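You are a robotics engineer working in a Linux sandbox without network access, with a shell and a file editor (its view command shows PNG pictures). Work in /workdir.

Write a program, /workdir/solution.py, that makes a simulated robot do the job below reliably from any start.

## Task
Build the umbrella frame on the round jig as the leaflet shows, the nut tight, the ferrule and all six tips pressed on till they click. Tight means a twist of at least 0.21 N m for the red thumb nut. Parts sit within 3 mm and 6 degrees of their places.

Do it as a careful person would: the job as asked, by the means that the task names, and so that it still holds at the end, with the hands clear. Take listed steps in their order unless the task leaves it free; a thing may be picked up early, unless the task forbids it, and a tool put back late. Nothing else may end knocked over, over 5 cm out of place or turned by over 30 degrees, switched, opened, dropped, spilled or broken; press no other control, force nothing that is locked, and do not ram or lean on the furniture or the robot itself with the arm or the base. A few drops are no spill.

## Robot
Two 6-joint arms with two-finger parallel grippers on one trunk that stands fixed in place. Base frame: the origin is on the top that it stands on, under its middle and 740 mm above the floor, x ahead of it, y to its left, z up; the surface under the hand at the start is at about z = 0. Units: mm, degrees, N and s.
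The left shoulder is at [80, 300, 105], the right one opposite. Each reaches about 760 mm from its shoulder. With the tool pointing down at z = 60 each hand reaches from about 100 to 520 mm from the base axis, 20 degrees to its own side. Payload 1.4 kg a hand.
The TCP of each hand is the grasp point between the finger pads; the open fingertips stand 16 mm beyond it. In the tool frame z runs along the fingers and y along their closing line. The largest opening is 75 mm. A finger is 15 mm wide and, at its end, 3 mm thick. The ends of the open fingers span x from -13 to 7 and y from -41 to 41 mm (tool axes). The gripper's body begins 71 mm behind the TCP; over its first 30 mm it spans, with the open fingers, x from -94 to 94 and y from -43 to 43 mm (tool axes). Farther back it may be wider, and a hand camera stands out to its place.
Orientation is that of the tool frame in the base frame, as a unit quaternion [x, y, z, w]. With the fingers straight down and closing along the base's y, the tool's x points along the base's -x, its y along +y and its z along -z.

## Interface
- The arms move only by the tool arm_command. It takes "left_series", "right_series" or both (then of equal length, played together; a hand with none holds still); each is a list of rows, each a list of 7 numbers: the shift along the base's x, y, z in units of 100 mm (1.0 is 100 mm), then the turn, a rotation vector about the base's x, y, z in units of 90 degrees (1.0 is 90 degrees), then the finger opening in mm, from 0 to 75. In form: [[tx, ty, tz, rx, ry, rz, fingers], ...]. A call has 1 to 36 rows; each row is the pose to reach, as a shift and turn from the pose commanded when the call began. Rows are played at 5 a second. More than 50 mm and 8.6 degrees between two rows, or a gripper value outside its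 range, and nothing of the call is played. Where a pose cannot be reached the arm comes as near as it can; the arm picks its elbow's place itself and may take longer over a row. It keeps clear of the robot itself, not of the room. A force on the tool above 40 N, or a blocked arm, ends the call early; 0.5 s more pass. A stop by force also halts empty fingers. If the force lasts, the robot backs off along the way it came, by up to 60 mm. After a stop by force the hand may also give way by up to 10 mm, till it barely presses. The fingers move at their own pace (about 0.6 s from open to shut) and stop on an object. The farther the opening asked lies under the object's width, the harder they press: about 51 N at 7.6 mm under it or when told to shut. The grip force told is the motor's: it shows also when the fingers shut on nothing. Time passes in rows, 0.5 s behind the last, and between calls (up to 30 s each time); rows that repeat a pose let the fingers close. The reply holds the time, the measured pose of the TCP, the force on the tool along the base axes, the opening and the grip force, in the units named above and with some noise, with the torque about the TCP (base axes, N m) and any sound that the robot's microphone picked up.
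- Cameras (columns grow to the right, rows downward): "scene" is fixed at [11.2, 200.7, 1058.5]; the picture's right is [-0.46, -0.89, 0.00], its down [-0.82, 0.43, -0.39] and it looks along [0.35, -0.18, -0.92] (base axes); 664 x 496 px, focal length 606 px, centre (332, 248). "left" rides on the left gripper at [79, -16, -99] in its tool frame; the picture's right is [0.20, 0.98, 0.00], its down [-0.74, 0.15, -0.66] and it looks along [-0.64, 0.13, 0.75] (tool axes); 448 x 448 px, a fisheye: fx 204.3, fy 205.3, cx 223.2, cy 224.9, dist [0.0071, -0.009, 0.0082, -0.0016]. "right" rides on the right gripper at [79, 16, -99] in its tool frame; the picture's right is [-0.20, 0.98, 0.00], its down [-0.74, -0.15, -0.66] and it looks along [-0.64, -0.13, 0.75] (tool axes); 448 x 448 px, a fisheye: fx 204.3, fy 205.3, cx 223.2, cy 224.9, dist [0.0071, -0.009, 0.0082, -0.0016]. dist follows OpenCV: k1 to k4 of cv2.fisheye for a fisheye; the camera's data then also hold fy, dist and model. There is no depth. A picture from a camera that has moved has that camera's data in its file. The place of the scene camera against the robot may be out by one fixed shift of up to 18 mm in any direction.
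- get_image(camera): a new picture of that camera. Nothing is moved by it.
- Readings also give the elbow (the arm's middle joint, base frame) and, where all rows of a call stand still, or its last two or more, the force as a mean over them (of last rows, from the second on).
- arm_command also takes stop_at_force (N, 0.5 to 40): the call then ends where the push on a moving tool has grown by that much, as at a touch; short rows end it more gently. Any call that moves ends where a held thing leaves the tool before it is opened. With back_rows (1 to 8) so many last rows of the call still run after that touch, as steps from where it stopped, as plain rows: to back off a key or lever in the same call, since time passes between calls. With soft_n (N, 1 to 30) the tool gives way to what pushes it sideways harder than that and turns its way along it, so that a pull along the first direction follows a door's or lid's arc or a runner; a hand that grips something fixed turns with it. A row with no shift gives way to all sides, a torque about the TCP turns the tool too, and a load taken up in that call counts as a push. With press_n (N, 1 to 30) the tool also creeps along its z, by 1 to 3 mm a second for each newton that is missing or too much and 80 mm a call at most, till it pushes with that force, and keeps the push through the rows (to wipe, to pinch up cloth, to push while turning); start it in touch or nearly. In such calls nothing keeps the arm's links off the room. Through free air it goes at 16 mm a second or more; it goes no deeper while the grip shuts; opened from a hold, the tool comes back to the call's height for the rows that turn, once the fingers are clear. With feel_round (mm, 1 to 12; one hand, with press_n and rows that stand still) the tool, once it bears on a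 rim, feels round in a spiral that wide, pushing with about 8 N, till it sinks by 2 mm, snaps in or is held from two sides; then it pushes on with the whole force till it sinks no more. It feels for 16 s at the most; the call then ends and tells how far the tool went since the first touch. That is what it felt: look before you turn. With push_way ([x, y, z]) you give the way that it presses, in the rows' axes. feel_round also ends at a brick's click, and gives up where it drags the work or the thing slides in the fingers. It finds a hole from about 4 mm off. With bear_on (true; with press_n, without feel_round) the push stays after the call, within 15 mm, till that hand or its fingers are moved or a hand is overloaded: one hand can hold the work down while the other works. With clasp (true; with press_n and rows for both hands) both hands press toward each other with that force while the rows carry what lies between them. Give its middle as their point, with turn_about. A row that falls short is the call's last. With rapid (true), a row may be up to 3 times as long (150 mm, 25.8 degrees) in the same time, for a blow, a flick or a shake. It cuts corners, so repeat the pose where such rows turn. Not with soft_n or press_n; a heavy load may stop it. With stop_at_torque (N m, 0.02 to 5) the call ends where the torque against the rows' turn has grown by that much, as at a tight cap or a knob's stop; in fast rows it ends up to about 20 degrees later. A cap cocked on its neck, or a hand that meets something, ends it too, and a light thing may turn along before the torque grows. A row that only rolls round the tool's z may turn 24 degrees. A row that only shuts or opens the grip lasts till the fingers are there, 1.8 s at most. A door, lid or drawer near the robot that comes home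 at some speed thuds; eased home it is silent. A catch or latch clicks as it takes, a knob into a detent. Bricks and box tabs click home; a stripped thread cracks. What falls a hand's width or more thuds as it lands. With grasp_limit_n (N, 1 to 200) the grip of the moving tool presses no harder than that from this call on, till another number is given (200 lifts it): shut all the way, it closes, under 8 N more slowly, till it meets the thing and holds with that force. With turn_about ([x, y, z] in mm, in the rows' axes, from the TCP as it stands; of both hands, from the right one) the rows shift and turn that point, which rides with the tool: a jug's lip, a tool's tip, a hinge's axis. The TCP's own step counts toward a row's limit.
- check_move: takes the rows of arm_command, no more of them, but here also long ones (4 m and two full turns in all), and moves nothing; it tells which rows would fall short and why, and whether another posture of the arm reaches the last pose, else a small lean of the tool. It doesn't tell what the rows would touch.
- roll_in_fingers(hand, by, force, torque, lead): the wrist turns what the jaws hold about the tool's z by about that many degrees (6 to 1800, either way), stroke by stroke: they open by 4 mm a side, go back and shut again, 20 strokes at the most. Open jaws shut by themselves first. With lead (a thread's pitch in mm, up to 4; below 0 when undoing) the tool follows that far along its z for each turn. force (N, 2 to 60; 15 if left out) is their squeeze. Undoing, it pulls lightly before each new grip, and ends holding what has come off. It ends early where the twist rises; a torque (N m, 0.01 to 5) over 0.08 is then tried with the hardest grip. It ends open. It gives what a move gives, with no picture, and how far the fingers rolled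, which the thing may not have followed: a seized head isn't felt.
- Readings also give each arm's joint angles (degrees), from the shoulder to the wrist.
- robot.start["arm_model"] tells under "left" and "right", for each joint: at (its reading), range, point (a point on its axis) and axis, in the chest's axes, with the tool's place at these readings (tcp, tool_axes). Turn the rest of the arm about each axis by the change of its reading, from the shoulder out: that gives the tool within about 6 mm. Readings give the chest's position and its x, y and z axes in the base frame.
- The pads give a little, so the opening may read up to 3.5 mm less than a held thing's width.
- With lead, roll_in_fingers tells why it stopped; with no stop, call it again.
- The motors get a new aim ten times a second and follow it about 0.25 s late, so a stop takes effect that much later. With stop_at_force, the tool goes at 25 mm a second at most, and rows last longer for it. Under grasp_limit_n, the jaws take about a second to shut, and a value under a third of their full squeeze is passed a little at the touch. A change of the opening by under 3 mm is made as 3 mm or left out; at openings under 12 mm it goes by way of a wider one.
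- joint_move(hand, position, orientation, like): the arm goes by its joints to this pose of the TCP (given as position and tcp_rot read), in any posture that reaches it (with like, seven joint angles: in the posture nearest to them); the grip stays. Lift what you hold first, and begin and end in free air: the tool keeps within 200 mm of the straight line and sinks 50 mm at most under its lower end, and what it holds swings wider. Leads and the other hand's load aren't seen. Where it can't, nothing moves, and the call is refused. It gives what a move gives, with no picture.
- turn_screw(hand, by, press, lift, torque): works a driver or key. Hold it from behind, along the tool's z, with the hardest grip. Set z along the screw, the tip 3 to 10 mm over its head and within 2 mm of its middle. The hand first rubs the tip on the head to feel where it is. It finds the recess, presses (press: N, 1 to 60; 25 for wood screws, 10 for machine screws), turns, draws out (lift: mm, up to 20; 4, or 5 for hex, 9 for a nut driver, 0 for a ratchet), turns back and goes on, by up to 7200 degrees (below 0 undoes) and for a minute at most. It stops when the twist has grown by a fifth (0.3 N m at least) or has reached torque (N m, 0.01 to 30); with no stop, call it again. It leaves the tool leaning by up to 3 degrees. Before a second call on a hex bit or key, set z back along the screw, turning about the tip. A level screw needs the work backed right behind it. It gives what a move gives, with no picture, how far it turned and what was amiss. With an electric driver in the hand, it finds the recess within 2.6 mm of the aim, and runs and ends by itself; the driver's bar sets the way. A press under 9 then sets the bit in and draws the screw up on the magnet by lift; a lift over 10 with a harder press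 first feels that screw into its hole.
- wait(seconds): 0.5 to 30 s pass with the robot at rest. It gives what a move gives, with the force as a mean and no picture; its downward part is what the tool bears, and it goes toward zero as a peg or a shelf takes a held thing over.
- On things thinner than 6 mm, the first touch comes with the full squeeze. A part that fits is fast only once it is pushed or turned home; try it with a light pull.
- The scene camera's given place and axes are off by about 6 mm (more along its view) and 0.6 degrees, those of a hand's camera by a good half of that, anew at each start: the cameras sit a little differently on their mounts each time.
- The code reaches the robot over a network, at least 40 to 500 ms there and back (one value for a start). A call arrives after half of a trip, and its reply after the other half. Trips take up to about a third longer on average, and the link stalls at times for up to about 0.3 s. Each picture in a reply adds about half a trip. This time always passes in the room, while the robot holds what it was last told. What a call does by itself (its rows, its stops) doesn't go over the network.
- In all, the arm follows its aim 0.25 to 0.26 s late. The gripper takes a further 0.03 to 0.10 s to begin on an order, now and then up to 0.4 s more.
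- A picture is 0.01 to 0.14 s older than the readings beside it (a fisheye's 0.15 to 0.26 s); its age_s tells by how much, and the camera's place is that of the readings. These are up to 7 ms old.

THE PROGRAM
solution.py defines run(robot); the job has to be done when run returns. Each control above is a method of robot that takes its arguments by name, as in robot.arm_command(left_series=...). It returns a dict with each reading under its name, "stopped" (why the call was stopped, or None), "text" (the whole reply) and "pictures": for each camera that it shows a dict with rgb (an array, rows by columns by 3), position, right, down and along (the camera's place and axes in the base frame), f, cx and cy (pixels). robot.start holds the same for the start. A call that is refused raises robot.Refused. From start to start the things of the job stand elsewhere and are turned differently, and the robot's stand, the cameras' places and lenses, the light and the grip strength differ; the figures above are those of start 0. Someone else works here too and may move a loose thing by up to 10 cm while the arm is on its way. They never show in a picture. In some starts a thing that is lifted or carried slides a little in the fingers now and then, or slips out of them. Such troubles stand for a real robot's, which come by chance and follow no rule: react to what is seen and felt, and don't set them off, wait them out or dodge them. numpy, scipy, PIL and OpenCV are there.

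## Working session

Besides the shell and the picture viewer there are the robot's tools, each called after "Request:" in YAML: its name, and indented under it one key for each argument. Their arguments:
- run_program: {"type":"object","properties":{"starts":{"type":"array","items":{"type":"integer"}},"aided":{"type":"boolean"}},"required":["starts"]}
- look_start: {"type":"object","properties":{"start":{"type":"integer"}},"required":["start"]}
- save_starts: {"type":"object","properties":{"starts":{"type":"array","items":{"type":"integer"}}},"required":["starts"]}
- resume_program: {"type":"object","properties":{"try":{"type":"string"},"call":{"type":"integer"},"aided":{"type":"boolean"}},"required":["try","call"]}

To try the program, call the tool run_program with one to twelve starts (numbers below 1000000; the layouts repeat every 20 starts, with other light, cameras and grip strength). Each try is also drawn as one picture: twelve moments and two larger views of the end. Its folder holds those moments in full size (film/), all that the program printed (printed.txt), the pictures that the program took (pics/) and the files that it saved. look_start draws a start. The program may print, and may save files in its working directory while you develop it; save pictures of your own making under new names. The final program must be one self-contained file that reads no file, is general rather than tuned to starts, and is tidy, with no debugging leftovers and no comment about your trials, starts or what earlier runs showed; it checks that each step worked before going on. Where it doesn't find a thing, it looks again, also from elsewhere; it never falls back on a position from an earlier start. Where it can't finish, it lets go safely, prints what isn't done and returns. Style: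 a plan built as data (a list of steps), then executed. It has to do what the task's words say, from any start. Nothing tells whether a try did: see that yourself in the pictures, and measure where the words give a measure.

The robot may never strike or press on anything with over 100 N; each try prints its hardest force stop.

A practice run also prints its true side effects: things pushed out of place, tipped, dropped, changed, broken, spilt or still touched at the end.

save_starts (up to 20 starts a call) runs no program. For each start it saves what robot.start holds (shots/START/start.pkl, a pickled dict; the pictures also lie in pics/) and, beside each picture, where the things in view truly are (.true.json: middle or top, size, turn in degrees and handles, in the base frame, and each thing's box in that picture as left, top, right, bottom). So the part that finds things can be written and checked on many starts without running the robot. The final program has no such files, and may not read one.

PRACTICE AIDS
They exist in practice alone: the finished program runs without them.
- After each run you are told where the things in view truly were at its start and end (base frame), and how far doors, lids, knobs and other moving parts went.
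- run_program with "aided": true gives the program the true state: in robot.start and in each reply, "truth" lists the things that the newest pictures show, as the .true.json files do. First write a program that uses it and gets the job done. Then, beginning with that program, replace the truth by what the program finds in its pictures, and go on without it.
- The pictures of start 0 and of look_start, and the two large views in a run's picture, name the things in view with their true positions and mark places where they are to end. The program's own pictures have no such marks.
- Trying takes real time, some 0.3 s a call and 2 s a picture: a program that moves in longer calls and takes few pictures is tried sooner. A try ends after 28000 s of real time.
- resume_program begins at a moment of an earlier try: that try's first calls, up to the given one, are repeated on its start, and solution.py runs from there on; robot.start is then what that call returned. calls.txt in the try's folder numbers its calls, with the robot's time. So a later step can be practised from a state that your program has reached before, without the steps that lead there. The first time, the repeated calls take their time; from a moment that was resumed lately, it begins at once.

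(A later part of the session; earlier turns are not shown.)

Request:
run_program:
  starts: [131,132,353,134,135,136,137,138,139,140,141,142]

```text
start 131: the program ran to its end; ended at 1923 s after 963 calls; force stops 0; side effects: none; picture: runs/058_start131/film.png
truly, at the start (base frame, mm): umbrella shaft middle [361.0, 350.0, 81.0], turned -85.0 degrees; black runner middle [463.0, -9.0, 16.0], turned -24.0 degrees; cream spacer middle [386.0, 51.0, 10.0], turned 24.0 degrees; white crown middle [462.0, 110.0, 8.0], turned -2.0 degrees; black rib middle [283.0, -338.0, 20.0], turned 85.0 degrees; black rib middle [321.0, -344.0, 20.0], turned 85.0 degrees; black rib middle [359.0, -351.0, 20.0], turned 85.0 degrees; black rib middle [397.0, -348.0, 20.0], turned 85.0 degrees; black rib middle [434.0, -354.0, 20.0], turned 85.0 degrees; black rib middle [472.0, -361.0, 20.0], turned 85.0 degrees; black cover middle [139.0, -137.0, 4.0], turned 157.0 degrees; blue washer middle [286.0, 203.0, 4.0], turned -28.0 degrees; yellow tip middle [366.0, 305.0, 16.0], turned -85.0 degrees; yellow tip middle [369.0, 272.0, 16.0], turned -85.0 degrees; yellow tip middle [372.0, 239.0, 16.0], turned -85.0 degrees; yellow tip middle [374.0, 206.0, 16.0], turned -85.0 degrees
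truly, at the end (base frame, mm): black runner middle [360.0, -100.0, 62.0], turned 4.0 degrees; cream spacer middle [360.0, -100.0, 88.0], turned 34.0 degrees; white crown middle [359.0, -99.0, 106.0], turned 29.0 degrees; black rib middle [430.0, -59.0, 109.0], turned -81.0 degrees; black rib middle [289.0, -57.0, 109.0], turned 162.0 degrees; black rib middle [288.0, -140.0, 109.0], turned -134.0 degrees; black rib middle [361.0, -17.0, 109.0], turned 110.0 degrees; black rib middle [359.0, -181.0, 109.0], turned 94.0 degrees; black rib middle [430.0, -141.0, 109.0], turned 155.0 degrees; black cover middle [360.0, -99.0, 118.0], turned 153.0 degrees; blue washer middle [360.0, -99.0, 126.0], turned -80.0 degrees; yellow tip middle [489.0, -27.0, 109.0], turned -61.0 degrees; yellow tip middle [230.0, -173.0, 109.0], turned 120.0 degrees; yellow tip middle [358.0, -248.0, 109.0], turned 179.0 degrees; yellow tip middle [487.0, -176.0, 109.0], turned -119.0 degrees; yellow tip middle [231.0, -23.0, 109.0], turned 60.0 degrees
spacer: the grip on the spacer failed
washer: the washer is not where it was seen
tip 5: the right arm cannot reach along its way
tip 5: the right arm was stopped: row 4 (row 4: the arm would meet the robot's body; short by 5.0 mm and 0.0 degrees)
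The umbrella frame is built.

start 132: the program ran to its end; ended at 1617 s after 819 calls; force stops 0; side effects: none; picture: runs/058_start132/film.png
truly, at the start (base frame, mm): umbrella shaft middle [405.0, 315.0, 81.0], turned -97.0 degrees; black runner middle [204.0, -19.0, 16.0], turned -97.0 degrees; cream spacer middle [224.0, 180.0, 10.0], turned 168.0 degrees; white crown middle [458.0, 454.0, 8.0], turned 104.0 degrees; black rib middle [212.0, -204.0, 20.0], turned 75.0 degrees; black rib middle [248.0, -216.0, 20.0], turned 75.0 degrees; black rib middle [284.0, -229.0, 20.0], turned 75.0 degrees; black rib middle [322.0, -233.0, 20.0], turned 75.0 degrees; black rib middle [358.0, -245.0, 20.0], turned 75.0 degrees; black rib middle [394.0, -258.0, 20.0], turned 75.0 degrees; black cover middle [590.0, 237.0, 4.0], turned 71.0 degrees; blue washer middle [305.0, 200.0, 4.0], turned -131.0 degrees; yellow tip middle [401.0, 270.0, 16.0], turned -97.0 degrees; yellow tip middle [397.0, 238.0, 16.0], turned -97.0 degrees; yellow tip middle [393.0, 205.0, 16.0], turned -97.0 degrees; yellow tip middle [389.0, 172.0, 16.0], turned -97.0 degrees
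truly, at the end (base frame, mm): umbrella shaft middle [360.0, -50.0, 85.0], turned -150.0 degrees; black runner middle [360.0, -50.0, 62.0], turned -126.0 degrees; cream spacer middle [360.0, -50.0, 88.0], turned -177.0 degrees; white crown middle [360.0, -50.0, 106.0], turned 29.0 degrees; black rib middle [432.0, -9.0, 109.0], turned 16.0 degrees; black rib middle [360.0, 32.0, 109.0], turned 78.0 degrees; black rib middle [289.0, -90.0, 109.0], turned -134.0 degrees; black rib middle [430.0, -91.0, 109.0], turned -21.0 degrees; black rib middle [359.0, -132.0, 109.0], turned -71.0 degrees; black rib middle [289.0, -8.0, 109.0], turned 160.0 degrees; black cover middle [360.0, -50.0, 118.0], turned 26.0 degrees; blue washer middle [359.0, -50.0, 126.0], turned -159.0 degrees; yellow tip middle [360.0, 99.0, 109.0], turned 0.0 degrees; yellow tip middle [489.0, 24.0, 109.0], turned -60.0 degrees; yellow tip middle [231.0, 26.0, 109.0], turned 60.0 degrees; yellow tip middle [231.0, -123.0, 109.0], turned 120.0 degrees
The umbrella frame is built.

start 353: the program ran to its end; ended at 1606 s after 851 calls; force stops 0; side effects: none; picture: runs/058_start353/film.png
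truly, at the start (base frame, mm): umbrella shaft middle [478.0, 369.0, 81.0], turned -95.0 degrees; black runner middle [429.0, 66.0, 16.0], turned -73.0 degrees; cream spacer middle [253.0, 117.0, 10.0], turned -75.0 degrees; white crown middle [630.0, 206.0, 8.0], turned 85.0 degrees; black rib middle [291.0, -249.0, 20.0], turned 92.0 degrees; black rib middle [329.0, -251.0, 20.0], turned 92.0 degrees; black rib middle [367.0, -252.0, 20.0], turned 92.0 degrees; black rib middle [405.0, -245.0, 20.0], turned 92.0 degrees; black rib middle [443.0, -247.0, 20.0], turned 92.0 degrees; black rib middle [481.0, -249.0, 20.0], turned 92.0 degrees; black cover middle [317.0, 195.0, 4.0], turned 76.0 degrees; blue washer middle [375.0, 407.0, 4.0], turned 83.0 degrees; yellow tip middle [476.0, 318.0, 16.0], turned -94.0 degrees; yellow tip middle [474.0, 285.0, 16.0], turned -94.0 degrees; yellow tip middle [471.0, 252.0, 16.0], turned -94.0 degrees; yellow tip middle [469.0, 219.0, 16.0], turned -94.0 degrees
truly, at the end (base frame, mm): black runner middle [360.0, -50.0, 62.0], turned -58.0 degrees; cream spacer middle [359.0, -50.0, 88.0], turned -88.0 degrees; white crown middle [359.0, -50.0, 106.0], turned 29.0 degrees; black rib middle [288.0, -8.0, 109.0], turned 155.0 degrees; black rib middle [360.0, -131.0, 109.0], turned 82.0 degrees; black rib middle [430.0, -90.0, 109.0], turned 150.0 degrees; black rib middle [360.0, 33.0, 109.0], turned 82.0 degrees; black rib middle [288.0, -90.0, 109.0], turned -176.0 degrees; black rib middle [431.0, -10.0, 109.0], turned -58.0 degrees; black cover middle [359.0, -49.0, 118.0], turned 60.0 degrees; blue washer middle [359.0, -49.0, 126.0], turned 23.0 degrees; yellow tip middle [360.0, 100.0, 109.0], turned 0.0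 degrees; yellow tip middle [490.0, 22.0, 109.0], turned -62.0 degrees; yellow tip middle [362.0, -198.0, 109.0], turned -179.0 degrees; yellow tip middle [488.0, -123.0, 109.0], turned -118.0 degrees; red thumb nut middle [359.0, -49.0, 136.0], turned -46.0 degrees
The umbrella frame is built.

start 134: the program ran to its end; ended at 1868 s after 956 calls; force stops 0; side effects: none; picture: runs/058_start134/film.png
truly, at the start (base frame, mm): umbrella shaft middle [454.0, 277.0, 81.0], turned -89.0 degrees; black runner middle [112.0, 146.0, 16.0], turned -175.0 degrees; cream spacer middle [348.0, 256.0, 10.0], turned 91.0 degrees; white crown middle [338.0, 178.0, 8.0], turned -172.0 degrees; black rib middle [225.0, -385.0, 20.0], turned 113.0 degrees; black rib middle [261.0, -373.0, 20.0], turned 113.0 degrees; black rib middle [297.0, -360.0, 20.0], turned 113.0 degrees; black rib middle [330.0, -340.0, 20.0], turned 113.0 degrees; black rib middle [366.0, -328.0, 20.0], turned 113.0 degrees; black rib middle [402.0, -315.0, 20.0], turned 113.0 degrees; black cover middle [468.0, 403.0, 4.0], turned 21.0 degrees; blue washer middle [197.0, -94.0, 4.0], turned 81.0 degrees; yellow tip middle [456.0, 232.0, 16.0], turned -89.0 degrees; yellow tip middle [457.0, 199.0, 16.0], turned -89.0 degrees; yellow tip middle [457.0, 166.0, 16.0], turned -89.0 degrees; yellow tip middle [458.0, 133.0, 16.0], turned -89.0 degrees
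truly, at the end (base frame, mm): umbrella shaft middle [360.0, -50.0, 85.0], turned -150.0 degrees; black runner middle [360.0, -50.0, 62.0], turned 111.0 degrees; cream spacer middle [360.0, -50.0, 88.0], turned 47.0 degrees; white crown middle [360.0, -50.0, 106.0], turned 150.0 degrees; black rib middle [431.0, -9.0, 109.0], turned 17.0 degrees; black rib middle [361.0, 32.0, 109.0], turned 95.0 degrees; black rib middle [289.0, -9.0, 109.0], turned 163.0 degrees; black rib middle [359.0, -131.0, 109.0], turned -94.0 degrees; black rib middle [430.0, -91.0, 109.0], turned -47.0 degrees; black rib middle [288.0, -91.0, 109.0], turned -133.0 degrees; black cover middle [359.0, -50.0, 118.0], turned -40.0 degrees; blue washer middle [359.0, -50.0, 126.0], turned 80.0 degrees; yellow tip middle [231.0, 25.0, 109.0], turned 60.0 degrees; yellow tip middle [230.0, -123.0, 109.0], turned 119.0 degrees; yellow tip middle [357.0, -198.0, 109.0], turned 180.0 degrees; yellow tip middle [488.0, -125.0, 109.0], turned -120.0 degrees
The umbrella frame is built.

start 135: the program ran to its end; ended at 1755 s after 778 calls; force stops 0; side effects: none; picture: runs/058_start135/film.png
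truly, at the start (base frame, mm): umbrella shaft middle [450.0, 295.0, 81.0], turned -90.0 degrees; black runner middle [284.0, 265.0, 16.0], turned -115.0 degrees; cream spacer middle [219.0, -106.0, 10.0], turned -125.0 degrees; white crown middle [288.0, 77.0, 8.0], turned -113.0 degrees; black rib middle [210.0, -385.0, 20.0], turned 88.0 degrees; black rib middle [248.0, -389.0, 20.0], turned 88.0 degrees; black rib middle [285.0, -393.0, 20.0], turned 88.0 degrees; black rib middle [324.0, -389.0, 20.0], turned 88.0 degrees; black rib middle [362.0, -393.0, 20.0], turned 88.0 degrees; black rib middle [399.0, -397.0, 20.0], turned 88.0 degrees; black cover middle [181.0, 124.0, 4.0], turned 106.0 degrees; blue washer middle [535.0, 242.0, 4.0], turned -71.0 degrees; yellow tip middle [451.0, 250.0, 16.0], turned -90.0 degrees; yellow tip middle [451.0, 217.0, 16.0], turned -90.0 degrees; yellow tip middle [451.0, 184.0, 16.0], turned -90.0 degrees; yellow tip middle [451.0, 151.0, 16.0], turned -90.0 degrees
truly, at the end (base frame, mm): black runner middle [359.0, -100.0, 62.0], turned -175.0 degrees; cream spacer middle [360.0, -99.0, 88.0], turned -126.0 degrees; white crown middle [359.0, -99.0, 106.0], turned -91.0 degrees; black rib middle [430.0, -59.0, 109.0], turned -142.0 degrees; black rib middle [360.0, -17.0, 109.0], turned 103.0 degrees; black rib middle [288.0, -57.0, 109.0], turned 151.0 degrees; black rib middle [288.0, -141.0, 109.0], turned 178.0 degrees; black rib middle [359.0, -181.0, 109.0], turned 88.0 degrees; black rib middle [429.0, -140.0, 109.0], turned 164.0 degrees; black cover middle [359.0, -99.0, 118.0], turned 60.0 degrees; blue washer middle [358.0, -99.0, 126.0], turned -118.0 degrees; yellow tip middle [488.0, -27.0,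 109.0], turned -61.0 degrees; yellow tip middle [230.0, -24.0, 109.0], turned 60.0 degrees; yellow tip middle [230.0, -175.0, 109.0], turned 121.0 degrees; yellow tip middle [359.0, -247.0, 109.0], turned -180.0 degrees; yellow tip middle [487.0, -174.0, 109.0], turned -119.0 degrees
The umbrella frame is built.

start 136: the program ran to its end; ended at 1922 s after 873 calls; force stops 0; side effects: none; picture: runs/058_start136/film.png
truly, at the start (base frame, mm): umbrella shaft middle [421.0, 209.0, 81.0], turned -90.0 degrees; black runner middle [316.0, 175.0, 16.0], turned -92.0 degrees; cream spacer middle [213.0, 218.0, 10.0], turned -129.0 degrees; white crown middle [125.0, -31.0, 8.0], turned 11.0 degrees; black rib middle [162.0, -438.0, 20.0], turned 89.0 degrees; black rib middle [200.0, -442.0, 20.0], turned 89.0 degrees; black rib middle [238.0, -445.0, 20.0], turned 89.0 degrees; black rib middle [276.0, -440.0, 20.0], turned 89.0 degrees; black rib middle [314.0, -443.0, 20.0], turned 89.0 degrees; black rib middle [352.0, -447.0, 20.0], turned 89.0 degrees; black cover middle [572.0, 146.0, 4.0], turned 48.0 degrees; blue washer middle [406.0, 344.0, 4.0], turned 45.0 degrees; yellow tip middle [423.0, 164.0, 16.0], turned -90.0 degrees; yellow tip middle [423.0, 131.0, 16.0], turned -90.0 degrees; yellow tip middle [423.0, 98.0, 16.0], turned -90.0 degrees; yellow tip middle [423.0, 65.0, 16.0], turned -90.0 degrees
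truly, at the end (base frame, mm): black runner middle [360.0, -150.0, 62.0], turned -136.0 degrees; cream spacer middle [361.0, -150.0, 88.0], turned -174.0 degrees; white crown middle [360.0, -150.0, 106.0], turned -90.0 degrees; black rib middle [431.0, -109.0, 109.0], turned 19.0 degrees; black rib middle [360.0, -68.0, 109.0], turned 99.0 degrees; black rib middle [288.0, -110.0, 109.0], turned 170.0 degrees; black rib middle [359.0, -232.0, 109.0], turned -101.0 degrees; black rib middle [431.0, -191.0, 109.0], turned -48.0 degrees; black rib middle [288.0, -190.0, 109.0], turned -139.0 degrees; black cover middle [360.0, -150.0, 118.0], turned 33.0 degrees; blue washer middle [360.0, -150.0, 126.0], turned -30.0 degrees; yellow tip middle [489.0, -77.0, 109.0], turned -61.0 degrees; yellow tip middle [230.0, -77.0, 109.0], turned 61.0 degrees; yellow tip middle [230.0, -223.0, 109.0], turned 120.0 degrees; yellow tip middle [488.0, -225.0, 109.0], turned -121.0 degrees; yellow tip middle [357.0, -298.0, 109.0], turned 179.0 degrees
The umbrella frame is built.

start 137: the program ran to its end; ended at 1864 s after 921 calls; force stops 0; side effects: none; picture: runs/058_start137/film.png
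truly, at the start (base frame, mm): umbrella shaft middle [453.0, 301.0, 81.0], turned -91.0 degrees; black runner middle [171.0, 285.0, 16.0], turned -97.0 degrees; cream spacer middle [373.0, 104.0, 10.0], turned 143.0 degrees; white crown middle [336.0, 212.0, 8.0], turned -157.0 degrees; black rib middle [263.0, -377.0, 20.0], turned 88.0 degrees; black rib middle [301.0, -382.0, 20.0], turned 88.0 degrees; black rib middle [338.0, -386.0, 20.0], turned 88.0 degrees; black rib middle [377.0, -382.0, 20.0], turned 88.0 degrees; black rib middle [415.0, -386.0, 20.0], turned 88.0 degrees; black rib middle [452.0, -391.0, 20.0], turned 88.0 degrees; black cover middle [221.0, 33.0, 4.0], turned 4.0 degrees; blue washer middle [101.0, 105.0, 4.0], turned 147.0 degrees; yellow tip middle [454.0, 256.0, 16.0], turned -91.0 degrees; yellow tip middle [453.0, 223.0, 16.0], turned -91.0 degrees; yellow tip middle [453.0, 190.0, 16.0], turned -91.0 degrees; yellow tip middle [452.0, 157.0, 16.0], turned -91.0 degrees
truly, at the end (base frame, mm): black runner middle [360.0, -100.0, 62.0], turned 157.0 degrees; cream spacer middle [361.0, -100.0, 88.0], turned 126.0 degrees; white crown middle [360.0, -100.0, 106.0], turned 150.0 degrees; black rib middle [431.0, -58.0, 109.0], turned 42.0 degrees; black rib middle [360.0, -18.0, 109.0], turned 104.0 degrees; black rib middle [289.0, -59.0, 109.0], turned 164.0 degrees; black rib middle [289.0, -141.0, 109.0], turned -163.0 degrees; black rib middle [360.0, -182.0, 109.0], turned -106.0 degrees; black rib middle [431.0, -140.0, 109.0], turned -41.0 degrees; black cover middle [360.0, -100.0, 118.0], turned -46.0 degrees; blue washer middle [360.0, -100.0, 126.0], turned 12.0 degrees; yellow tip middle [488.0, -24.0, 109.0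], turned -59.0 degrees; yellow tip middle [231.0, -26.0, 109.0], turned 60.0 degrees; yellow tip middle [232.0, -176.0, 109.0], turned 121.0 degrees; yellow tip middle [361.0, -248.0, 109.0], turned -180.0 degrees; yellow tip middle [489.0, -173.0, 109.0], turned -119.0 degrees
ferrule home: the ferrule did not click
The umbrella frame is built.

start 138: the program ran to its end; ended at 1859 s after 854 calls; force stops 0; side effects: none; picture: runs/058_start138/film.png
truly, at the start (base frame, mm): umbrella shaft middle [451.0, 462.0, 81.0], turned -90.0 degrees; black runner middle [480.0, 159.0, 16.0], turned -96.0 degrees; cream spacer middle [289.0, 409.0, 10.0], turned 6.0 degrees; white crown middle [542.0, 392.0, 8.0], turned 89.0 degrees; black rib middle [317.0, -273.0, 20.0], turned 99.0 degrees; black rib middle [355.0, -269.0, 20.0], turned 99.0 degrees; black rib middle [393.0, -266.0, 20.0], turned 99.0 degrees; black rib middle [430.0, -254.0, 20.0], turned 99.0 degrees; black rib middle [468.0, -251.0, 20.0], turned 99.0 degrees; black rib middle [506.0, -247.0, 20.0], turned 99.0 degrees; black cover middle [137.0, 388.0, 4.0], turned 123.0 degrees; blue washer middle [252.0, 316.0, 4.0], turned -159.0 degrees; yellow tip middle [452.0, 417.0, 16.0], turned -90.0 degrees; yellow tip middle [452.0, 384.0, 16.0], turned -90.0 degrees; yellow tip middle [452.0, 351.0, 16.0], turned -90.0 degrees; yellow tip middle [453.0, 318.0, 16.0], turned -90.0 degrees
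truly, at the end (base frame, mm): umbrella shaft middle [360.0, 50.0, 85.0], turned -149.0 degrees; black runner middle [360.0, 50.0, 62.0], turned -109.0 degrees; cream spacer middle [360.0, 50.0, 88.0], turned -67.0 degrees; white crown middle [360.0, 50.0, 106.0], turned 90.0 degrees; black rib middle [289.0, 91.0, 109.0], turned 163.0 degrees; black rib middle [361.0, 132.0, 109.0], turned 105.0 degrees; black rib middle [431.0, 91.0, 109.0], turned 43.0 degrees; black rib middle [290.0, 8.0, 109.0], turned -167.0 degrees; black rib middle [360.0, -32.0, 109.0], turned -104.0 degrees; black rib middle [431.0, 9.0, 109.0], turned -40.0 degrees; black cover middle [360.0, 51.0, 118.0], turned -146.0 degrees; blue washer middle [360.0, 51.0, 126.0], turned 126.0 degrees; yellow tip middle [359.0, -99.0, 109.0], turned 179.0 degrees; yellow tip middle [232.0, -25.0, 109.0], turned 121.0 degrees; yellow tip middle [232.0, 125.0, 109.0], turned 60.0 degrees; yellow tip middle [489.0, 123.0, 109.0], turned -61.0 degrees
crown: the crown is not where it was seen
The umbrella frame is built.

start 139: the program ran to its end; ended at 1561 s after 567 calls; force stops 0; side effects: none; picture: runs/058_start139/film.png
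truly, at the start (base frame, mm): umbrella shaft middle [465.0, 302.0, 81.0], turned -100.0 degrees; black runner middle [292.0, 207.0, 16.0], turned 19.0 degrees; cream spacer middle [210.0, 124.0, 10.0], turned -68.0 degrees; white crown middle [231.0, 335.0, 8.0], turned 16.0 degrees; black rib middle [232.0, -333.0, 20.0], turned 78.0 degrees; black rib middle [268.0, -344.0, 20.0], turned 78.0 degrees; black rib middle [305.0, -354.0, 20.0], turned 78.0 degrees; black rib middle [343.0, -356.0, 20.0], turned 78.0 degrees; black rib middle [380.0, -367.0, 20.0], turned 78.0 degrees; black rib middle [417.0, -377.0, 20.0], turned 78.0 degrees; black cover middle [210.0, -28.0, 4.0], turned -3.0 degrees; blue washer middle [306.0, 370.0, 4.0], turned -37.0 degrees; yellow tip middle [459.0, 257.0, 16.0], turned -100.0 degrees; yellow tip middle [453.0, 225.0, 16.0], turned -100.0 degrees; yellow tip middle [448.0, 192.0, 16.0], turned -100.0 degrees; yellow tip middle [442.0, 160.0, 16.0], turned -100.0 degrees
truly, at the end (base frame, mm): umbrella shaft middle [360.0, -50.0, 85.0], turned -150.0 degrees; black runner middle [360.0, -51.0, 62.0], turned -24.0 degrees; cream spacer middle [360.0, -51.0, 88.0], turned -68.0 degrees; white crown middle [360.0, -50.0, 106.0], turned -90.0 degrees; black rib middle [359.0, -131.0, 109.0], turned -97.0 degrees; black rib middle [271.0, -342.0, 20.0], turned 62.0 degrees; black rib middle [431.0, -9.0, 109.0], turned 6.0 degrees; black rib middle [289.0, -8.0, 109.0], turned -175.0 degrees; black rib middle [361.0, 33.0, 109.0], turned 93.0 degrees; black rib middle [289.0, -90.0, 109.0], turned -111.0 degrees; black cover middle [210.0, -28.0, 4.0], turned -3.0 degrees; blue washer middle [306.0, 370.0, 4.0], turned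 -37.0 degrees; yellow tip middle [459.0, 257.0, 16.0], turned -100.0 degrees; yellow tip middle [453.0, 225.0, 16.0], turned -100.0 degrees; yellow tip middle [447.0, 192.0, 16.0], turned -100.0 degrees; yellow tip middle [442.0, 160.0, 16.0], turned -100.0 degrees
rib 3: the left arm was stopped: row 14 (row 14: the arm would meet the other arm; short by 4.0 mm and 1.0 degrees)
rib 5: no grip serves for the rib 5
rib 5: no grip serves for the rib 5
rib 5: the rib does not show in the hand
rib 6: no grip serves for the rib 6
rib 6: no grip serves for the rib 6
rib 6: no grip serves for the rib 6
rib 6: the rib was not found
rib 6: the rib was not found
Not done: rib 6, cover, washer, nut, nut tight, ferrule, ferrule home, tip 1, tip 2, tip 3, tip 4, tip 5, tip 6, ribs straight

start 140: the program ran to its end; ended at 1863 s after 891 calls; force stops 0; side effects: none; picture: runs/058_start140/film.png
truly, at the start (base frame, mm): umbrella shaft middle [473.0, 346.0, 81.0], turned -92.0 degrees; black runner middle [571.0, 433.0, 16.0], turned -175.0 degrees; cream spacer middle [139.0, 198.0, 10.0], turned 159.0 degrees; white crown middle [288.0, 211.0, 8.0], turned -165.0 degrees; black rib middle [367.0, -299.0, 20.0], turned 109.0 degrees; black rib middle [404.0, -290.0, 20.0], turned 109.0 degrees; black rib middle [441.0, -280.0, 20.0], turned 109.0 degrees; black rib middle [475.0, -262.0, 20.0], turned 109.0 degrees; black rib middle [512.0, -253.0, 20.0], turned 109.0 degrees; black rib middle [549.0, -244.0, 20.0], turned 109.0 degrees; black cover middle [184.0, 13.0, 4.0], turned -19.0 degrees; blue washer middle [481.0, -116.0, 4.0], turned -67.0 degrees; yellow tip middle [473.0, 301.0, 16.0], turned -92.0 degrees; yellow tip middle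 [471.0, 268.0, 16.0], turned -92.0 degrees; yellow tip middle [470.0, 235.0, 16.0], turned -92.0 degrees; yellow tip middle [469.0, 202.0, 16.0], turned -92.0 degrees
truly, at the end (base frame, mm): black runner middle [360.0, -50.0, 62.0], turned 158.0 degrees; cream spacer middle [360.0, -49.0, 88.0], turned 69.0 degrees; white crown middle [360.0, -50.0, 106.0], turned 150.0 degrees; black rib middle [289.0, -9.0, 109.0], turned 159.0 degrees; black rib middle [289.0, -90.0, 109.0], turned -161.0 degrees; black rib middle [431.0, -9.0, 109.0], turned 39.0 degrees; black rib middle [360.0, -132.0, 109.0], turned -104.0 degrees; black rib middle [360.0, 32.0, 109.0], turned 105.0 degrees; black rib middle [431.0, -91.0, 109.0], turned -28.0 degrees; black cover middle [360.0, -50.0, 118.0], turned -20.0 degrees; blue washer middle [360.0, -50.0, 126.0], turned 54.0 degrees; yellow tip middle [489.0, 24.0, 109.0], turned -60.0 degrees; yellow tip middle [361.0, 99.0, 109.0], turned 0.0 degrees; yellow tip middle [231.0, 24.0, 109.0], turned -121.0 degrees; yellow tip middle [230.0, -123.0, 109.0], turned 119.0 degrees; yellow tip middle [361.0, -199.0, 109.0], turned -179.0 degrees
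runner: the runner is not where it was seen
The umbrella frame is built.

start 141: the program ran to its end; ended at 2147 s after 990 calls; force stops 0; side effects: none; picture: runs/058_start141/film.png
truly, at the start (base frame, mm): umbrella shaft middle [456.0, 440.0, 81.0], turned -88.0 degrees; black runner middle [142.0, 190.0, 16.0], turned -33.0 degrees; cream spacer middle [201.0, -40.0, 10.0], turned 4.0 degrees; white crown middle [243.0, 182.0, 8.0], turned 24.0 degrees; black rib middle [192.0, -248.0, 20.0], turned 100.0 degrees; black rib middle [230.0, -245.0, 20.0], turned 100.0 degrees; black rib middle [268.0, -241.0, 20.0], turned 100.0 degrees; black rib middle [305.0, -229.0, 20.0], turned 100.0 degrees; black rib middle [342.0, -225.0, 20.0], turned 100.0 degrees; black rib middle [380.0, -222.0, 20.0], turned 100.0 degrees; black cover middle [235.0, 358.0, 4.0], turned 97.0 degrees; blue washer middle [336.0, 353.0, 4.0], turned 125.0 degrees; yellow tip middle [460.0, 395.0, 16.0], turned -88.0 degrees; yellow tip middle [461.0, 362.0, 16.0], turned -88.0 degrees; yellow tip middle [462.0, 329.0, 16.0], turned -88.0 degrees; yellow tip middle [464.0, 296.0, 16.0], turned -88.0 degrees
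truly, at the end (base frame, mm): black runner middle [360.0, 0.0, 62.0], turned -83.0 degrees; white crown middle [360.0, 0.0, 106.0], turned 29.0 degrees; black rib middle [431.0, 40.0, 109.0], turned 42.0 degrees; black rib middle [289.0, 42.0, 109.0], turned 164.0 degrees; black rib middle [288.0, -40.0, 109.0], turned -166.0 degrees; black rib middle [361.0, 82.0, 109.0], turned 102.0 degrees; black rib middle [361.0, -82.0, 109.0], turned -106.0 degrees; black rib middle [431.0, -41.0, 109.0], turned -41.0 degrees; black cover middle [361.0, 0.0, 118.0], turned 5.0 degrees; blue washer middle [361.0, 0.0, 126.0], turned 61.0 degrees; yellow tip middle [489.0, -74.0, 109.0], turned -118.0 degrees; yellow tip middle [232.0, 76.0, 109.0], turned 59.0 degrees; yellow tip middle [489.0, 73.0, 109.0], turned -61.0 degrees; yellow tip middle [362.0, 149.0, 109.0], turned 0.0 degrees; yellow tip middle [230.0, -72.0, 109.0], turned 119.0 degrees; yellow tip middle [362.0, -148.0, 109.0], turned -179.0 degrees
spacer: the spacer does not go on
The umbrella frame is built.

start 142: the program ran to its end; ended at 2043 s after 879 calls; force stops 0; side effects: none; picture: runs/058_start142/film.png
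truly, at the start (base frame, mm): umbrella shaft middle [463.0, 322.0, 81.0], turned -96.0 degrees; black runner middle [457.0, -151.0, 16.0], turned 21.0 degrees; cream spacer middle [187.0, 13.0, 10.0], turned 40.0 degrees; white crown middle [164.0, 159.0, 8.0], turned -56.0 degrees; black rib middle [350.0, -415.0, 20.0], turned 121.0 degrees; black rib middle [384.0, -398.0, 20.0], turned 121.0 degrees; black rib middle [419.0, -381.0, 20.0], turned 121.0 degrees; black rib middle [448.0, -356.0, 20.0], turned 121.0 degrees; black rib middle [482.0, -339.0, 20.0], turned 121.0 degrees; black rib middle [516.0, -322.0, 20.0], turned 121.0 degrees; black cover middle [301.0, 119.0, 4.0], turned 131.0 degrees; blue washer middle [123.0, 14.0, 4.0], turned -59.0 degrees; yellow tip middle [460.0, 277.0, 16.0], turned -96.0 degrees; yellow tip middle [457.0, 244.0, 16.0], turned -96.0 degrees; yellow tip middle [454.0, 212.0, 16.0], turned -96.0 degrees; yellow tip middle [450.0, 179.0, 16.0], turned -96.0 degrees
truly, at the end (base frame, mm): black runner middle [360.0, -49.0, 62.0], turned -53.0 degrees; white crown middle [360.0, -50.0, 106.0], turned -91.0 degrees; black rib middle [431.0, -9.0, 109.0], turned 14.0 degrees; black rib middle [361.0, 33.0, 109.0], turned 81.0 degrees; black rib middle [289.0, -8.0, 109.0], turned 161.0 degrees; black rib middle [288.0, -90.0, 109.0], turned -135.0 degrees; black rib middle [360.0, -131.0, 109.0], turned -105.0 degrees; black rib middle [431.0, -90.0, 109.0], turned -51.0 degrees; black cover middle [360.0, -50.0, 118.0], turned 116.0 degrees; blue washer middle [360.0, -50.0, 126.0], turned -102.0 degrees; yellow tip middle [230.0, -123.0, 109.0], turned 120.0 degrees; yellow tip middle [362.0, 99.0, 109.0],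 turned -1.0 degrees; yellow tip middle [231.0, 25.0, 109.0], turned 60.0 degrees; yellow tip middle [361.0, -198.0, 109.0], turned -179.0 degrees; yellow tip middle [489.0, -123.0, 109.0], turned -119.0 degrees; yellow tip middle [489.0, 23.0, 109.0], turned -61.0 degrees
The umbrella frame is built.
```

View /workdir/runs/058_start139/film.png

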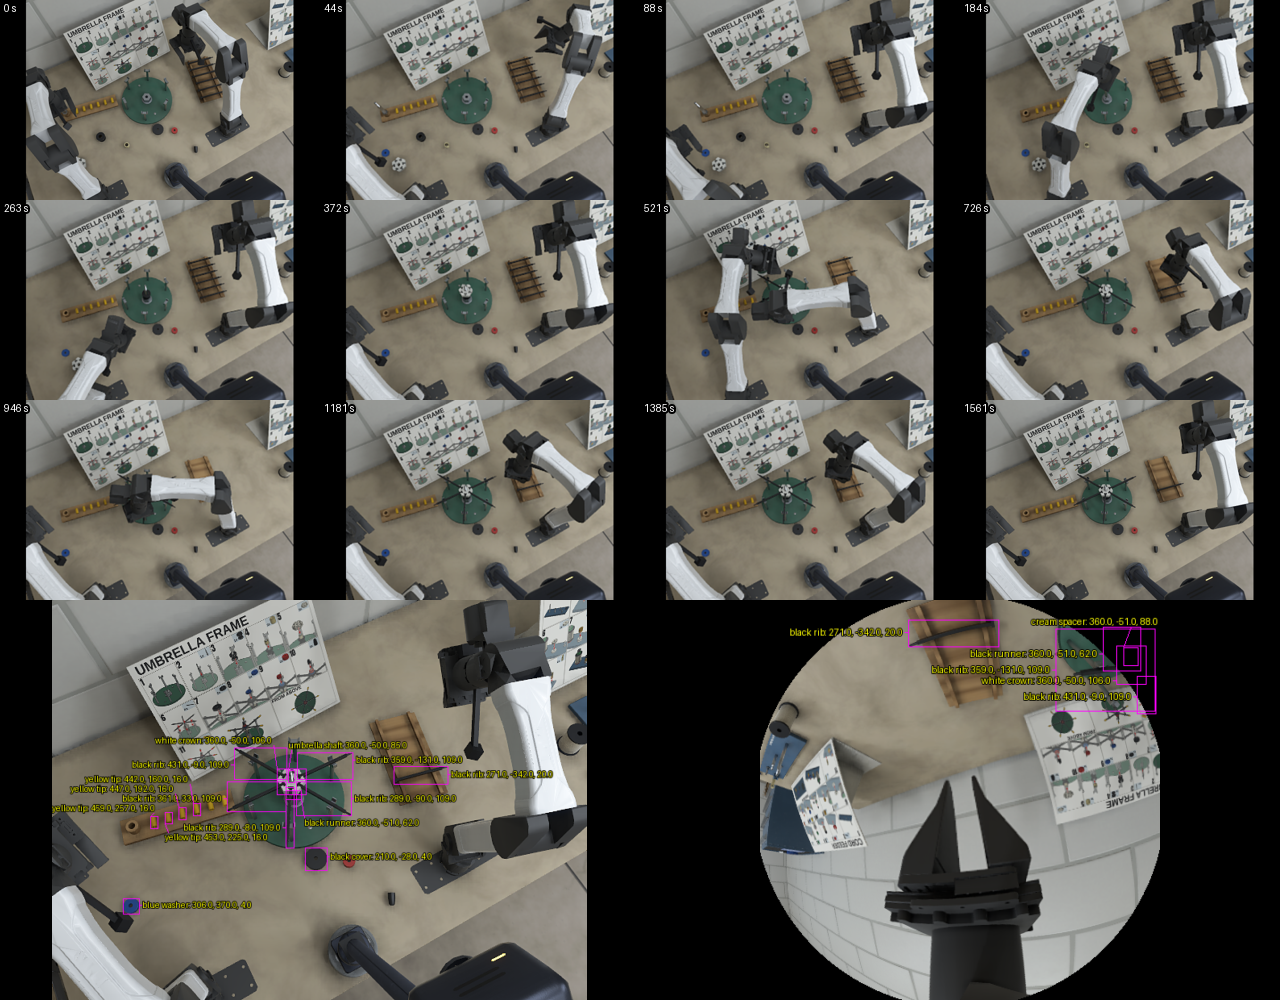

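```bash
cd /workdir && cat q44.py; ls runs/058_start139 runs/058_start139/film; ls runs/058_start139/pics/*.png | xargs -n1 basename | tr '\n' ' ' | sed 's/.png//g;s/_right/R/g;s/_left/L/g'; echo; awk '{ if (NR>1 && $2-p>8) print $1,$2,$2-p,$4; p=$2}' runs/058_start139/calls.txt | tr '\n' ';'; sed -n '/^def confirm/,/^def take_stock/p' p5_see.py
```

```text
import sys,glob
from PIL import Image,ImageDraw
cs=sys.argv[2:]; n=min(4,len(cs))
W=Image.new('RGB',(448*n,448*((len(cs)+n-1)//n)))
for i,c in enumerate(cs):
    im=Image.open(glob.glob('runs/%s/pics/%03d_*.png'%(sys.argv[1],int(c)))[0]).convert('RGB'); ImageDraw.Draw(im).text((5,5),str(c),fill=(255,255,0)); W.paste(im,(448*(i%n),448*(i//n)))
W.save('v/a.png')
runs/058_start139:
calls.txt
film
film.png
pics
printed.txt
solution.py

runs/058_start139/film:
00_0s.png
01_44s.png
02_88s.png
03_184s.png
04_263s.png
05_372s.png
06_521s.png
07_726s.png
08_946s.png
09_1181s.png
10_1385s.png
11_1561s.png
000L 000R 000_scene 008R 010R 013R 015R 018R 020R 023R 025R 028R 031R 033R 037L 040L 042L 045L 047L 050L 052L 055L 057L 060L 062L 067L 075L 081L 082R 084L 085R 088L 089R 093L 097L 108L 109R 115L 116R 121L 122R 126L 130L 140L 141R 146L 147R 150L 151R 156L 159L 170L 171R 175L 176R 178L 179R 184L 189R 198R 199L 201R 202L 205R 206L 210R 214R 224R 225L 227R 229L 231R 232L 236R 240R 253R 259R 262R 264R 266R 268R 270R 272R 274R 277R 285R 286L 288R 289L 294R 295L 299R 302R 312R 313L 315R 316L 320R 321L 325R 329R 331R 333R 335R 337R 339R 341R 344R 346R 348R 350R 352R 354R 356R 359R 361R 364L 367R 369R 379R 380L 384R 394R 396R 398R 410R 411L 413R 414L 416R 417L 420R 421L 425R 428R 431R 433R 435R 437R 439R 442L 445R 448R 451L 454R 457L 460R 463R 465R 467R 469R 471R 473R 475R 477R 479R 482L 486R 489L 492R 494R 496R 498R 500R 502R 504R 507R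 509R 511R 513R 516L 519R 522L 526R 528R 530R 533L 535L 538R 541L 544R 547L 550L 553R 556L 559R 561R 563R 565R 567R 569R 571R 574R 576R 578R 581L 584R 587L 590R 592R 594R 598L 600L 603R 606L 609R 612L 614L 617R 621L 624R 
51 124.2 22.5 arm_command;61 157.7 10.4 arm_command;138 334.4 8.6 arm_command;163 399.7 8.6 arm_command;187 460.8 8.3 arm_command;209 513.0 8.7 arm_command;213 533.6 9 arm_command;295 714.5 8.5 arm_command;323 802.2 8.4 arm_command;331 825.4 8.2 arm_command;389 966.7 9 arm_command;391 976.3 9.1 arm_command;394 988.4 8.3 arm_command;397 1000.8 8.7 arm_command;399 1009.5 8.3 arm_command;408 1044.8 8.8 arm_command;438 1141.1 8.4 arm_command;470 1241.2 8.3 arm_command;480 1272.8 10 arm_command;494 1319.0 8.1 arm_command;502 1347.4 9.1 arm_command;532 1443.0 8.4 arm_command;542 1474.5 10.1 arm_command;547 1491.3 8.1 arm_command;556 1521.2 8.2 arm_command;564 1550.1 9.3 arm_command;def confirm(kind, T, pictures, blockers, either_way=True):
    """The part near pose T that suits the best views, and how well it does."""
    tries = [(0, Part(kind, T))]
    middle = tries[0][1].middle()
    views = best_views(pictures, middle, blockers, 3)
    for turn in (0, 180)[:2 if either_way and not tries[0][1].upright() else 1] if views else ():
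        parts = [Part(kind, pose(middle) @ spin(Z, turn) @ pose(-middle) @ T) for _ in views]
        matches = [fit_on_top(part, view, blockers) for part, view in zip(parts, views)]
        tries.append((np.mean(sorted(matches)[-2:]), parts[int(np.argmax(matches * 0.9 ** np.arange(len(views))))]))
    return max(tries, key=lambda entry: entry[0])


def candidates(kind, pictures, blockers, low=(10, -540), high=(700, 540), floor=0.0, yaws=None, count=4):
    """Parts of that kind in the pictures, each with its match, the likeliest first."""
    found = [(score, *confirm(kind, T, pictures, blockers, yaws is None)) for score, T in
             itertools.islice(suspects(kind, kind.rest, pictures, low, high, floor, blockers, yaws), count)]
    return [entry[1:] for entry in sorted(found, key=lambda entry: -entry[0] * entry[1] ** 2)]


LEANS = [np.eye(4), *(spin(Z, way) @ spin(X, 5) @ spin(Z, -way) for way in range(0, 360, 45))]


def find_shaft(rack, pictures, blockers):
    """The shaft in its holder, in which it may lean. Each view may show it a little shifted."""
    upright = Part(SHAFT, rack.pose @ shift(z=10))
    views, tries = best_views(pictures, upright.middle(), blockers, 4), [(0.45, upright)]
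    for offset, lean in itertools.product(AROUND[:9], LEANS) if views else ():
        shaft = Part(SHAFT, shift(*offset) @ upright.pose @ lean)
        sights = [Sight(view, Body(shaft.shape, np.eye(4), shaft), [*view.robot, *blockers]) for view in views]
        fit(sights, {shaft: (3, 3, 0.5, 2, 2, 3), **{sight.body: (2, 2, 0.7, 0, 0, 0) for sight in sights}}, (8, 5, 3, 2))
        tries.append((joint_match(sights) - 0.01 * angle_between(shaft.axis(), Z), shaft))
    return max(tries, key=lambda entry: entry[0])[1]


def find_leaflet(jig, pictures):
    tries, shape = [], leaflet_shape()
    for x, y in itertools.product((155, 175, 195), range(-140, 141, 35)):
        leaflet = Body(shape, shift(*jig.pose[:2, 3] + [x, y]))
        sights = [Sight(picture, leaflet, [picture.parent, jig]) for picture in pictures]
        fit(sights, {leaflet: (10, 25, 0.01, 0.01, 0.01, 2)}, (12, 7, 4))
        tries.append((np.mean([sight.match for sight in sights]), leaflet))
    return max(tries, key=lambda entry: entry[0])


def find_jig(picture, shape, yaws):
    """The jig as one picture shows it, with the share of its edges that were found."""
    total, weights = chart([picture], "green", (100, -400), (600, 300), 4.0, 9, ())
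    radius = length(grid((-136, -136), (137, 137), 4.0))
    score = cv2.filter2D((total / (weights + 1e-9) - 0.4) * (weights > 0), -1,
                         (radius < 118) * 1.0 - (radius > 118) * (radius < 135), borderType=cv2.BORDER_CONSTANT)
    centre = grid((100, -400), (600, 300), 4.0)[np.unravel_index(score.argmax(), score.shape)]
    tries = []
    for yaw in yaws:
        jig = Body(shape, pose(centre) @ spin(Z, yaw))
        sight = Sight(picture, jig, [picture.parent])
        fit([sight], {jig: pose_spread(12, 3)}, (15, 11, 8, 5, 3, 2))
        tries.append((sight.match, jig))
    return max(tries, key=lambda entry: entry[0])


def viewpoints(arm, target, distance, elevation=75.0, turn=None, lean=0.0):
    """Joint angles that show the target from about that distance and elevation, the best first.
    `turn` is the camera's heading against the arm's, and `lean` tilts the hand sideways."""
    turns, tilts, above, scale = (a.ravel() for a in np.meshgrid(
        np.arange(-110, 111, 10.0), np.arange(-30, 61, 7.5), (8, 18, 28, 38), (0.8, 0.9, 1, 1.15, 1.3, 1.5)))
    tools = spin(Z, heading(target - arm.shoulder) + turns) @ spin(Y, -tilts) @ spin(X, lean) @ spin(Y, 180)
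    rays = (tools @ arm.mount @ spin(X, above))[:, :3, 2]
    tools[:, :3, 3] = target - rays * (distance * scale)[:, None] - (tools @ arm.mount)[:, :3, 3]
    q = arm.backward(tools)
    cost = (((np.degrees(np.arcsin(-rays[:, 2])) - elevation) / 15) ** 2 + ((scale - 1) / 0.2) ** 2
            + ((above - 25) / 15) ** 2 + (length(q - arm.goal) / 120 if turn is None else ((turns - turn) / 15) ** 2))
    order = np.flatnonzero(arm.slack(q) > 5)
    return q[order[np.argsort(cost[order])]]


def side_views(arm, target):
    """Joint angles of any kind that show the target from aside, the nearest views first."""
    turns, tilts, leans, around, off, far = np.random.default_rng(0).uniform(
        (-120, -20, -45, 0, 0, 130), (120, 80, 45, 360, 1, 330), (24000, 6)).T
    tools = spin(Z, heading(target - arm.shoulder) + turns) @ spin(Y, -tilts) @ spin(X, leans) @ spin(Y, 180)
    sight_lines = (arm.mount @ spin(Z, around) @ spin(X, 52 * np.sqrt(off)))[:, :3, 2:3]
    rays = (tools[:, :3, :3] @ sight_lines)[..., 0]
    tools[:, :3, 3] = target - rays * far[:, None] - (tools @ arm.mount)[:, :3, 3]
    q = arm.backward(tools)
    past_fingers = angle_between(sight_lines[..., 0], -arm.mount[:3, 3] * [1, 1, 0.3]) > 45
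    order = np.flatnonzero((arm.slack(q) > 5) & (abs(rays[:, 2] + 0.65) < 0.27) & past_fingers)
    return q[order[np.argsort(far[order])]]


def clear_ones(cell, arm, postures, gap=18):
    for batch in np.array_split(postures, len(postures) // 60 + 1)[:50] if len(postures) else ():
        yield from batch[cell.clearance(arm, batch, arm.opening) > gap]


# ---------------------------------------------------------------- calibration

MOUNT_SPREAD = pose_spread(0.4, 0.25)


def find_mount(arm, pictures):
    """Where the camera sits on the hand, from the outlines of the open fingers."""
    tries = []
    for start in [(0, 0, 0), (0, 5, 0), (0, -5, 0), (4, 0, 3), (-4, 0, -3)]:
        mount, fingers = Frame(shift(*start) @ arm.mount), Body(finger_outlines(75), np.eye(4))
        sights = [Sight(picture.copy(np.eye(4), mount), fingers) for picture in pictures]
        fit(sights, {mount: pose_spread(4, 0.3)}, (10, 6, 3, 2))
        tries.append((np.mean([sight.match for sight in sights]), mount.pose))
    match, mount = max(tries, key=lambda entry: entry[0])
    if match < 0.6:
        raise Setback(f"the {arm.name} camera does not show the fingers")
    return mount


def calibrate(cell, jig, samples):
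    """Fits the trunk's lean, the arms' errors and the jig's place to the samples,
    each a picture with the jig's pose in its camera's frame."""
    data = []
    for arm in cell.arms:
        own = [picture for picture in samples if picture.arm is arm]
        if own:
            q = np.array([picture.joints for picture in own])
            data.append((arm, q, error_terms(arm.side, q), inverse(np.array([samples[picture] for picture in own]))))

    def unpack(x):
        return (jig.pose @ shift(x[0], x[1]) @ spin(Z, x[2]), trunk_pose(TRUNK_GUESS + x[3:5] * TRUNK_SPREAD),
                [(ERROR_GUESS + y[6:] * ERROR_SPREAD, entry[0].seen_mount @ nudge(y[:6] * MOUNT_SPREAD))
                 for y, entry in zip(x[5:].reshape(len(data), -1), data)])

    def residuals(x):
        jig_pose, trunk, arms = unpack(x)
        misses = [motion(inverse(jig_pose @ cameras) @ trunk @ forward(arm.side, q + terms @ errors) @ mount)
                  for (errors, mount), (arm, q, terms, cameras) in zip(arms, data)]
        return np.r_[(np.concatenate(misses) / pose_spread(0.5, 0.12)).ravel(), x[3:] * 0.7]

    start = np.zeros(5 + len(data) * (6 + len(ERROR_GUESS)))
    rough = least_squares(residuals, start, max_nfev=10).x
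    result = least_squares(residuals, rough, loss="soft_l1", f_scale=2, max_nfev=20)
    jig.pose, cell.trunk, arms = unpack(result.x)
    for (errors, mount), (arm, *_) in zip(arms, data):
        arm.goal = arm.goal + error_terms(arm.side, arm.goal) @ (errors - arm.errors)
        arm.errors, arm.mount = errors, mount
    for arm in cell.arms:
        arm.sense()
    for picture in cell.pictures:
        arm = picture.arm
        picture.pose, picture.parent.pose = arm.mount, arm.forward(arm.true_joints(picture.joints))
        picture.tints = None
    return result


def rise(arm):
    """Lifts the hand straight off the things around it, tilting it as far as the arm needs."""
    start = arm.aim()
    for tilt in range(10, 50, 2):
        top = shift(z=200 - start[2, 3]) @ start @ spin(Y, -tilt)
        if arm.slack(arm.backward(top)) > 8:
            return arm.glide(top, mm=20)
    raise Setback(f"the {arm.name} arm cannot rise")


def park(arm):
    """Takes the arm out of the way; the other one goes first if it bars the way."""
    if abs(arm.goal - PARKED).max() > 3:
        try:
            arm.travel(PARKED)
        except Setback:
            arm.cell.other(arm).travel(PARKED)
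            arm.travel(PARKED)


def look_at(cell, arm, target, distance, **how):
    """A picture of the target, or None if the arm has no view of it."""
    q = next(clear_ones(cell, arm, viewpoints(arm, np.asarray(target, float), distance, **how)), None)
    if q is not None:
        arm.travel(q)
        cell.pictures.append(arm.picture())
        return cell.pictures[-1]


JIG_VIEWS = [(0, 55, 0, 330), (-60, 55, 0, 290), (-25, 45, 20, 300), (25, 70, -20, 290), (65, 55, 0, 290), (0, 40, 0, 300)]
TABLE_VIEWS = [(130, 100), (250, 380), (480, 380), (560, 230), (300, 170)]


def survey(cell):
    unknown = Shape().solid(corners((-20, 800), (-800, 800), (0, 45))).solid(corners((180, 520), (-280, 200), (0, 125)))
    unknown.solid(corners((320, 520), (170, 520), (0, 155)))
    unknown.solid(np.r_[corners((460, 800), (-400, 300), (0,)), corners((590, 800), (-400, 300), (320,))])
    unknown = Body(unknown, np.eye(4))
    for arm in cell.arms:
        if arm.aim()[2, 3] < 180:
            rise(arm)
    cell.unseen = [unknown]
    for arm in cell.arms:
        park(arm)
    jig, samples = Body(jig_shape(), shift(350, -40)), {}
    for arm in cell.right, cell.left:
        for turn, elevation, lean, distance in JIG_VIEWS:
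            picture = look_at(cell, arm, jig.pose[:3, 3] + 30 * Z, distance, elevation=elevation, turn=turn, lean=lean)
            if picture:
                yaws = heading(jig.pose[:, 0]) + np.array([-4, 0, 4]) if samples else np.arange(0, 60, 5)
                match, seen = find_jig(picture, jig.shape, yaws)
                if not samples:
                    jig.pose = shift(*seen.pose[:2, 3]) @ spin(Z, heading(seen.pose[:, 0]))
                if match > 0.8:
                    samples[picture] = inverse(picture.world()) @ seen.pose
                    calibrate(cell, jig, samples)
        arm.seen_mount = find_mount(arm, [picture for picture in cell.pictures if picture.arm is arm])
        calibrate(cell, jig, samples)
        for x, y in TABLE_VIEWS:
            look_at(cell, arm, (x, -arm.side * y, 0), 280)
        park(arm)
    return jig, samples


def refine_calibration(cell, jig, samples):
    for picture in cell.pictures:
        seen = Body(jig.shape, jig.pose)
        sight = Sight(picture, seen, [picture.parent])
        if sight.select({}) > 300 and picture.inside(picture.project(jig.pose[:3, 3]), 70):
            fit([sight], {seen: pose_spread(5, 1)}, (6, 4, 2, 2))
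            if sight.match > 0.8:
                samples[picture] = inverse(picture.world()) @ seen.pose
    return calibrate(cell, jig, samples)


# ---------------------------------------------------------------- taking stock

SURE = 0.78
SEARCH_SPOTS = [(x, s * y, 0) for y in (130, 400) for x in (200, 400, 580) for s in (1, -1)]


def look(cell, target, distance, **how):
    """A picture of the target, as a list, by the arm that has the better view of it."""
    target = np.asarray(target, float)
    for arm in sorted(cell.arms, key=lambda arm: abs(length(arm.shoulder - target) - 330)):
        park(cell.other(arm))
        picture = look_at(cell, arm, target, distance, **how)
        if picture:
            return [picture]
    return []


def search(cell, kind, pictures, spots=SEARCH_SPOTS, sure=SURE, **where):
    """Adds a thing of that kind to the known bodies. If the pictures do not show one, the arms look at the spots."""
    for spot in [None, *spots]:
        pictures = pictures if spot is None else look(cell, spot, 270)
        for match, part in candidates(kind, pictures, cell.bodies, **where)[:2]:
            if 0.45 < match < sure:
                closer = look(cell, part.middle(), 140 + part.radius)
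                match, part = confirm(kind, part.pose, closer, cell.bodies, "yaws" not in where)
            if match >= sure:
                cell.bodies.append(part)
                return part
    raise Setback(f"the {kind.name} was not found")


STOCK = {SHAFT: 1, RIB: 6, TIP: 6, WASHER: 1, NUT: 1, CROWN: 1, SPACER: 1, COVER: 1, RUNNER: 1, FERRULE: 1}


def missing(cell, kind):
    things = [*cell.bodies, *(arm.load for arm in cell.arms)]
    return STOCK.get(kind, 1) - sum(isinstance(thing, Part) and thing.kind is kind for thing in things)


def over(rack, point):
    low, high = rack.shape.bounds
    point = place(inverse(rack.pose), point)
    return ((point > low) & (point < high))[:2].all()


def take_stock(cell, pictures, spots=()):
```

```bash
cd /workdir && rm -f v/a.png; python3 q44.py 058_start139 240 253 259 262 264 266 268 270 277 302 329 333
```

```text
(no output)
```

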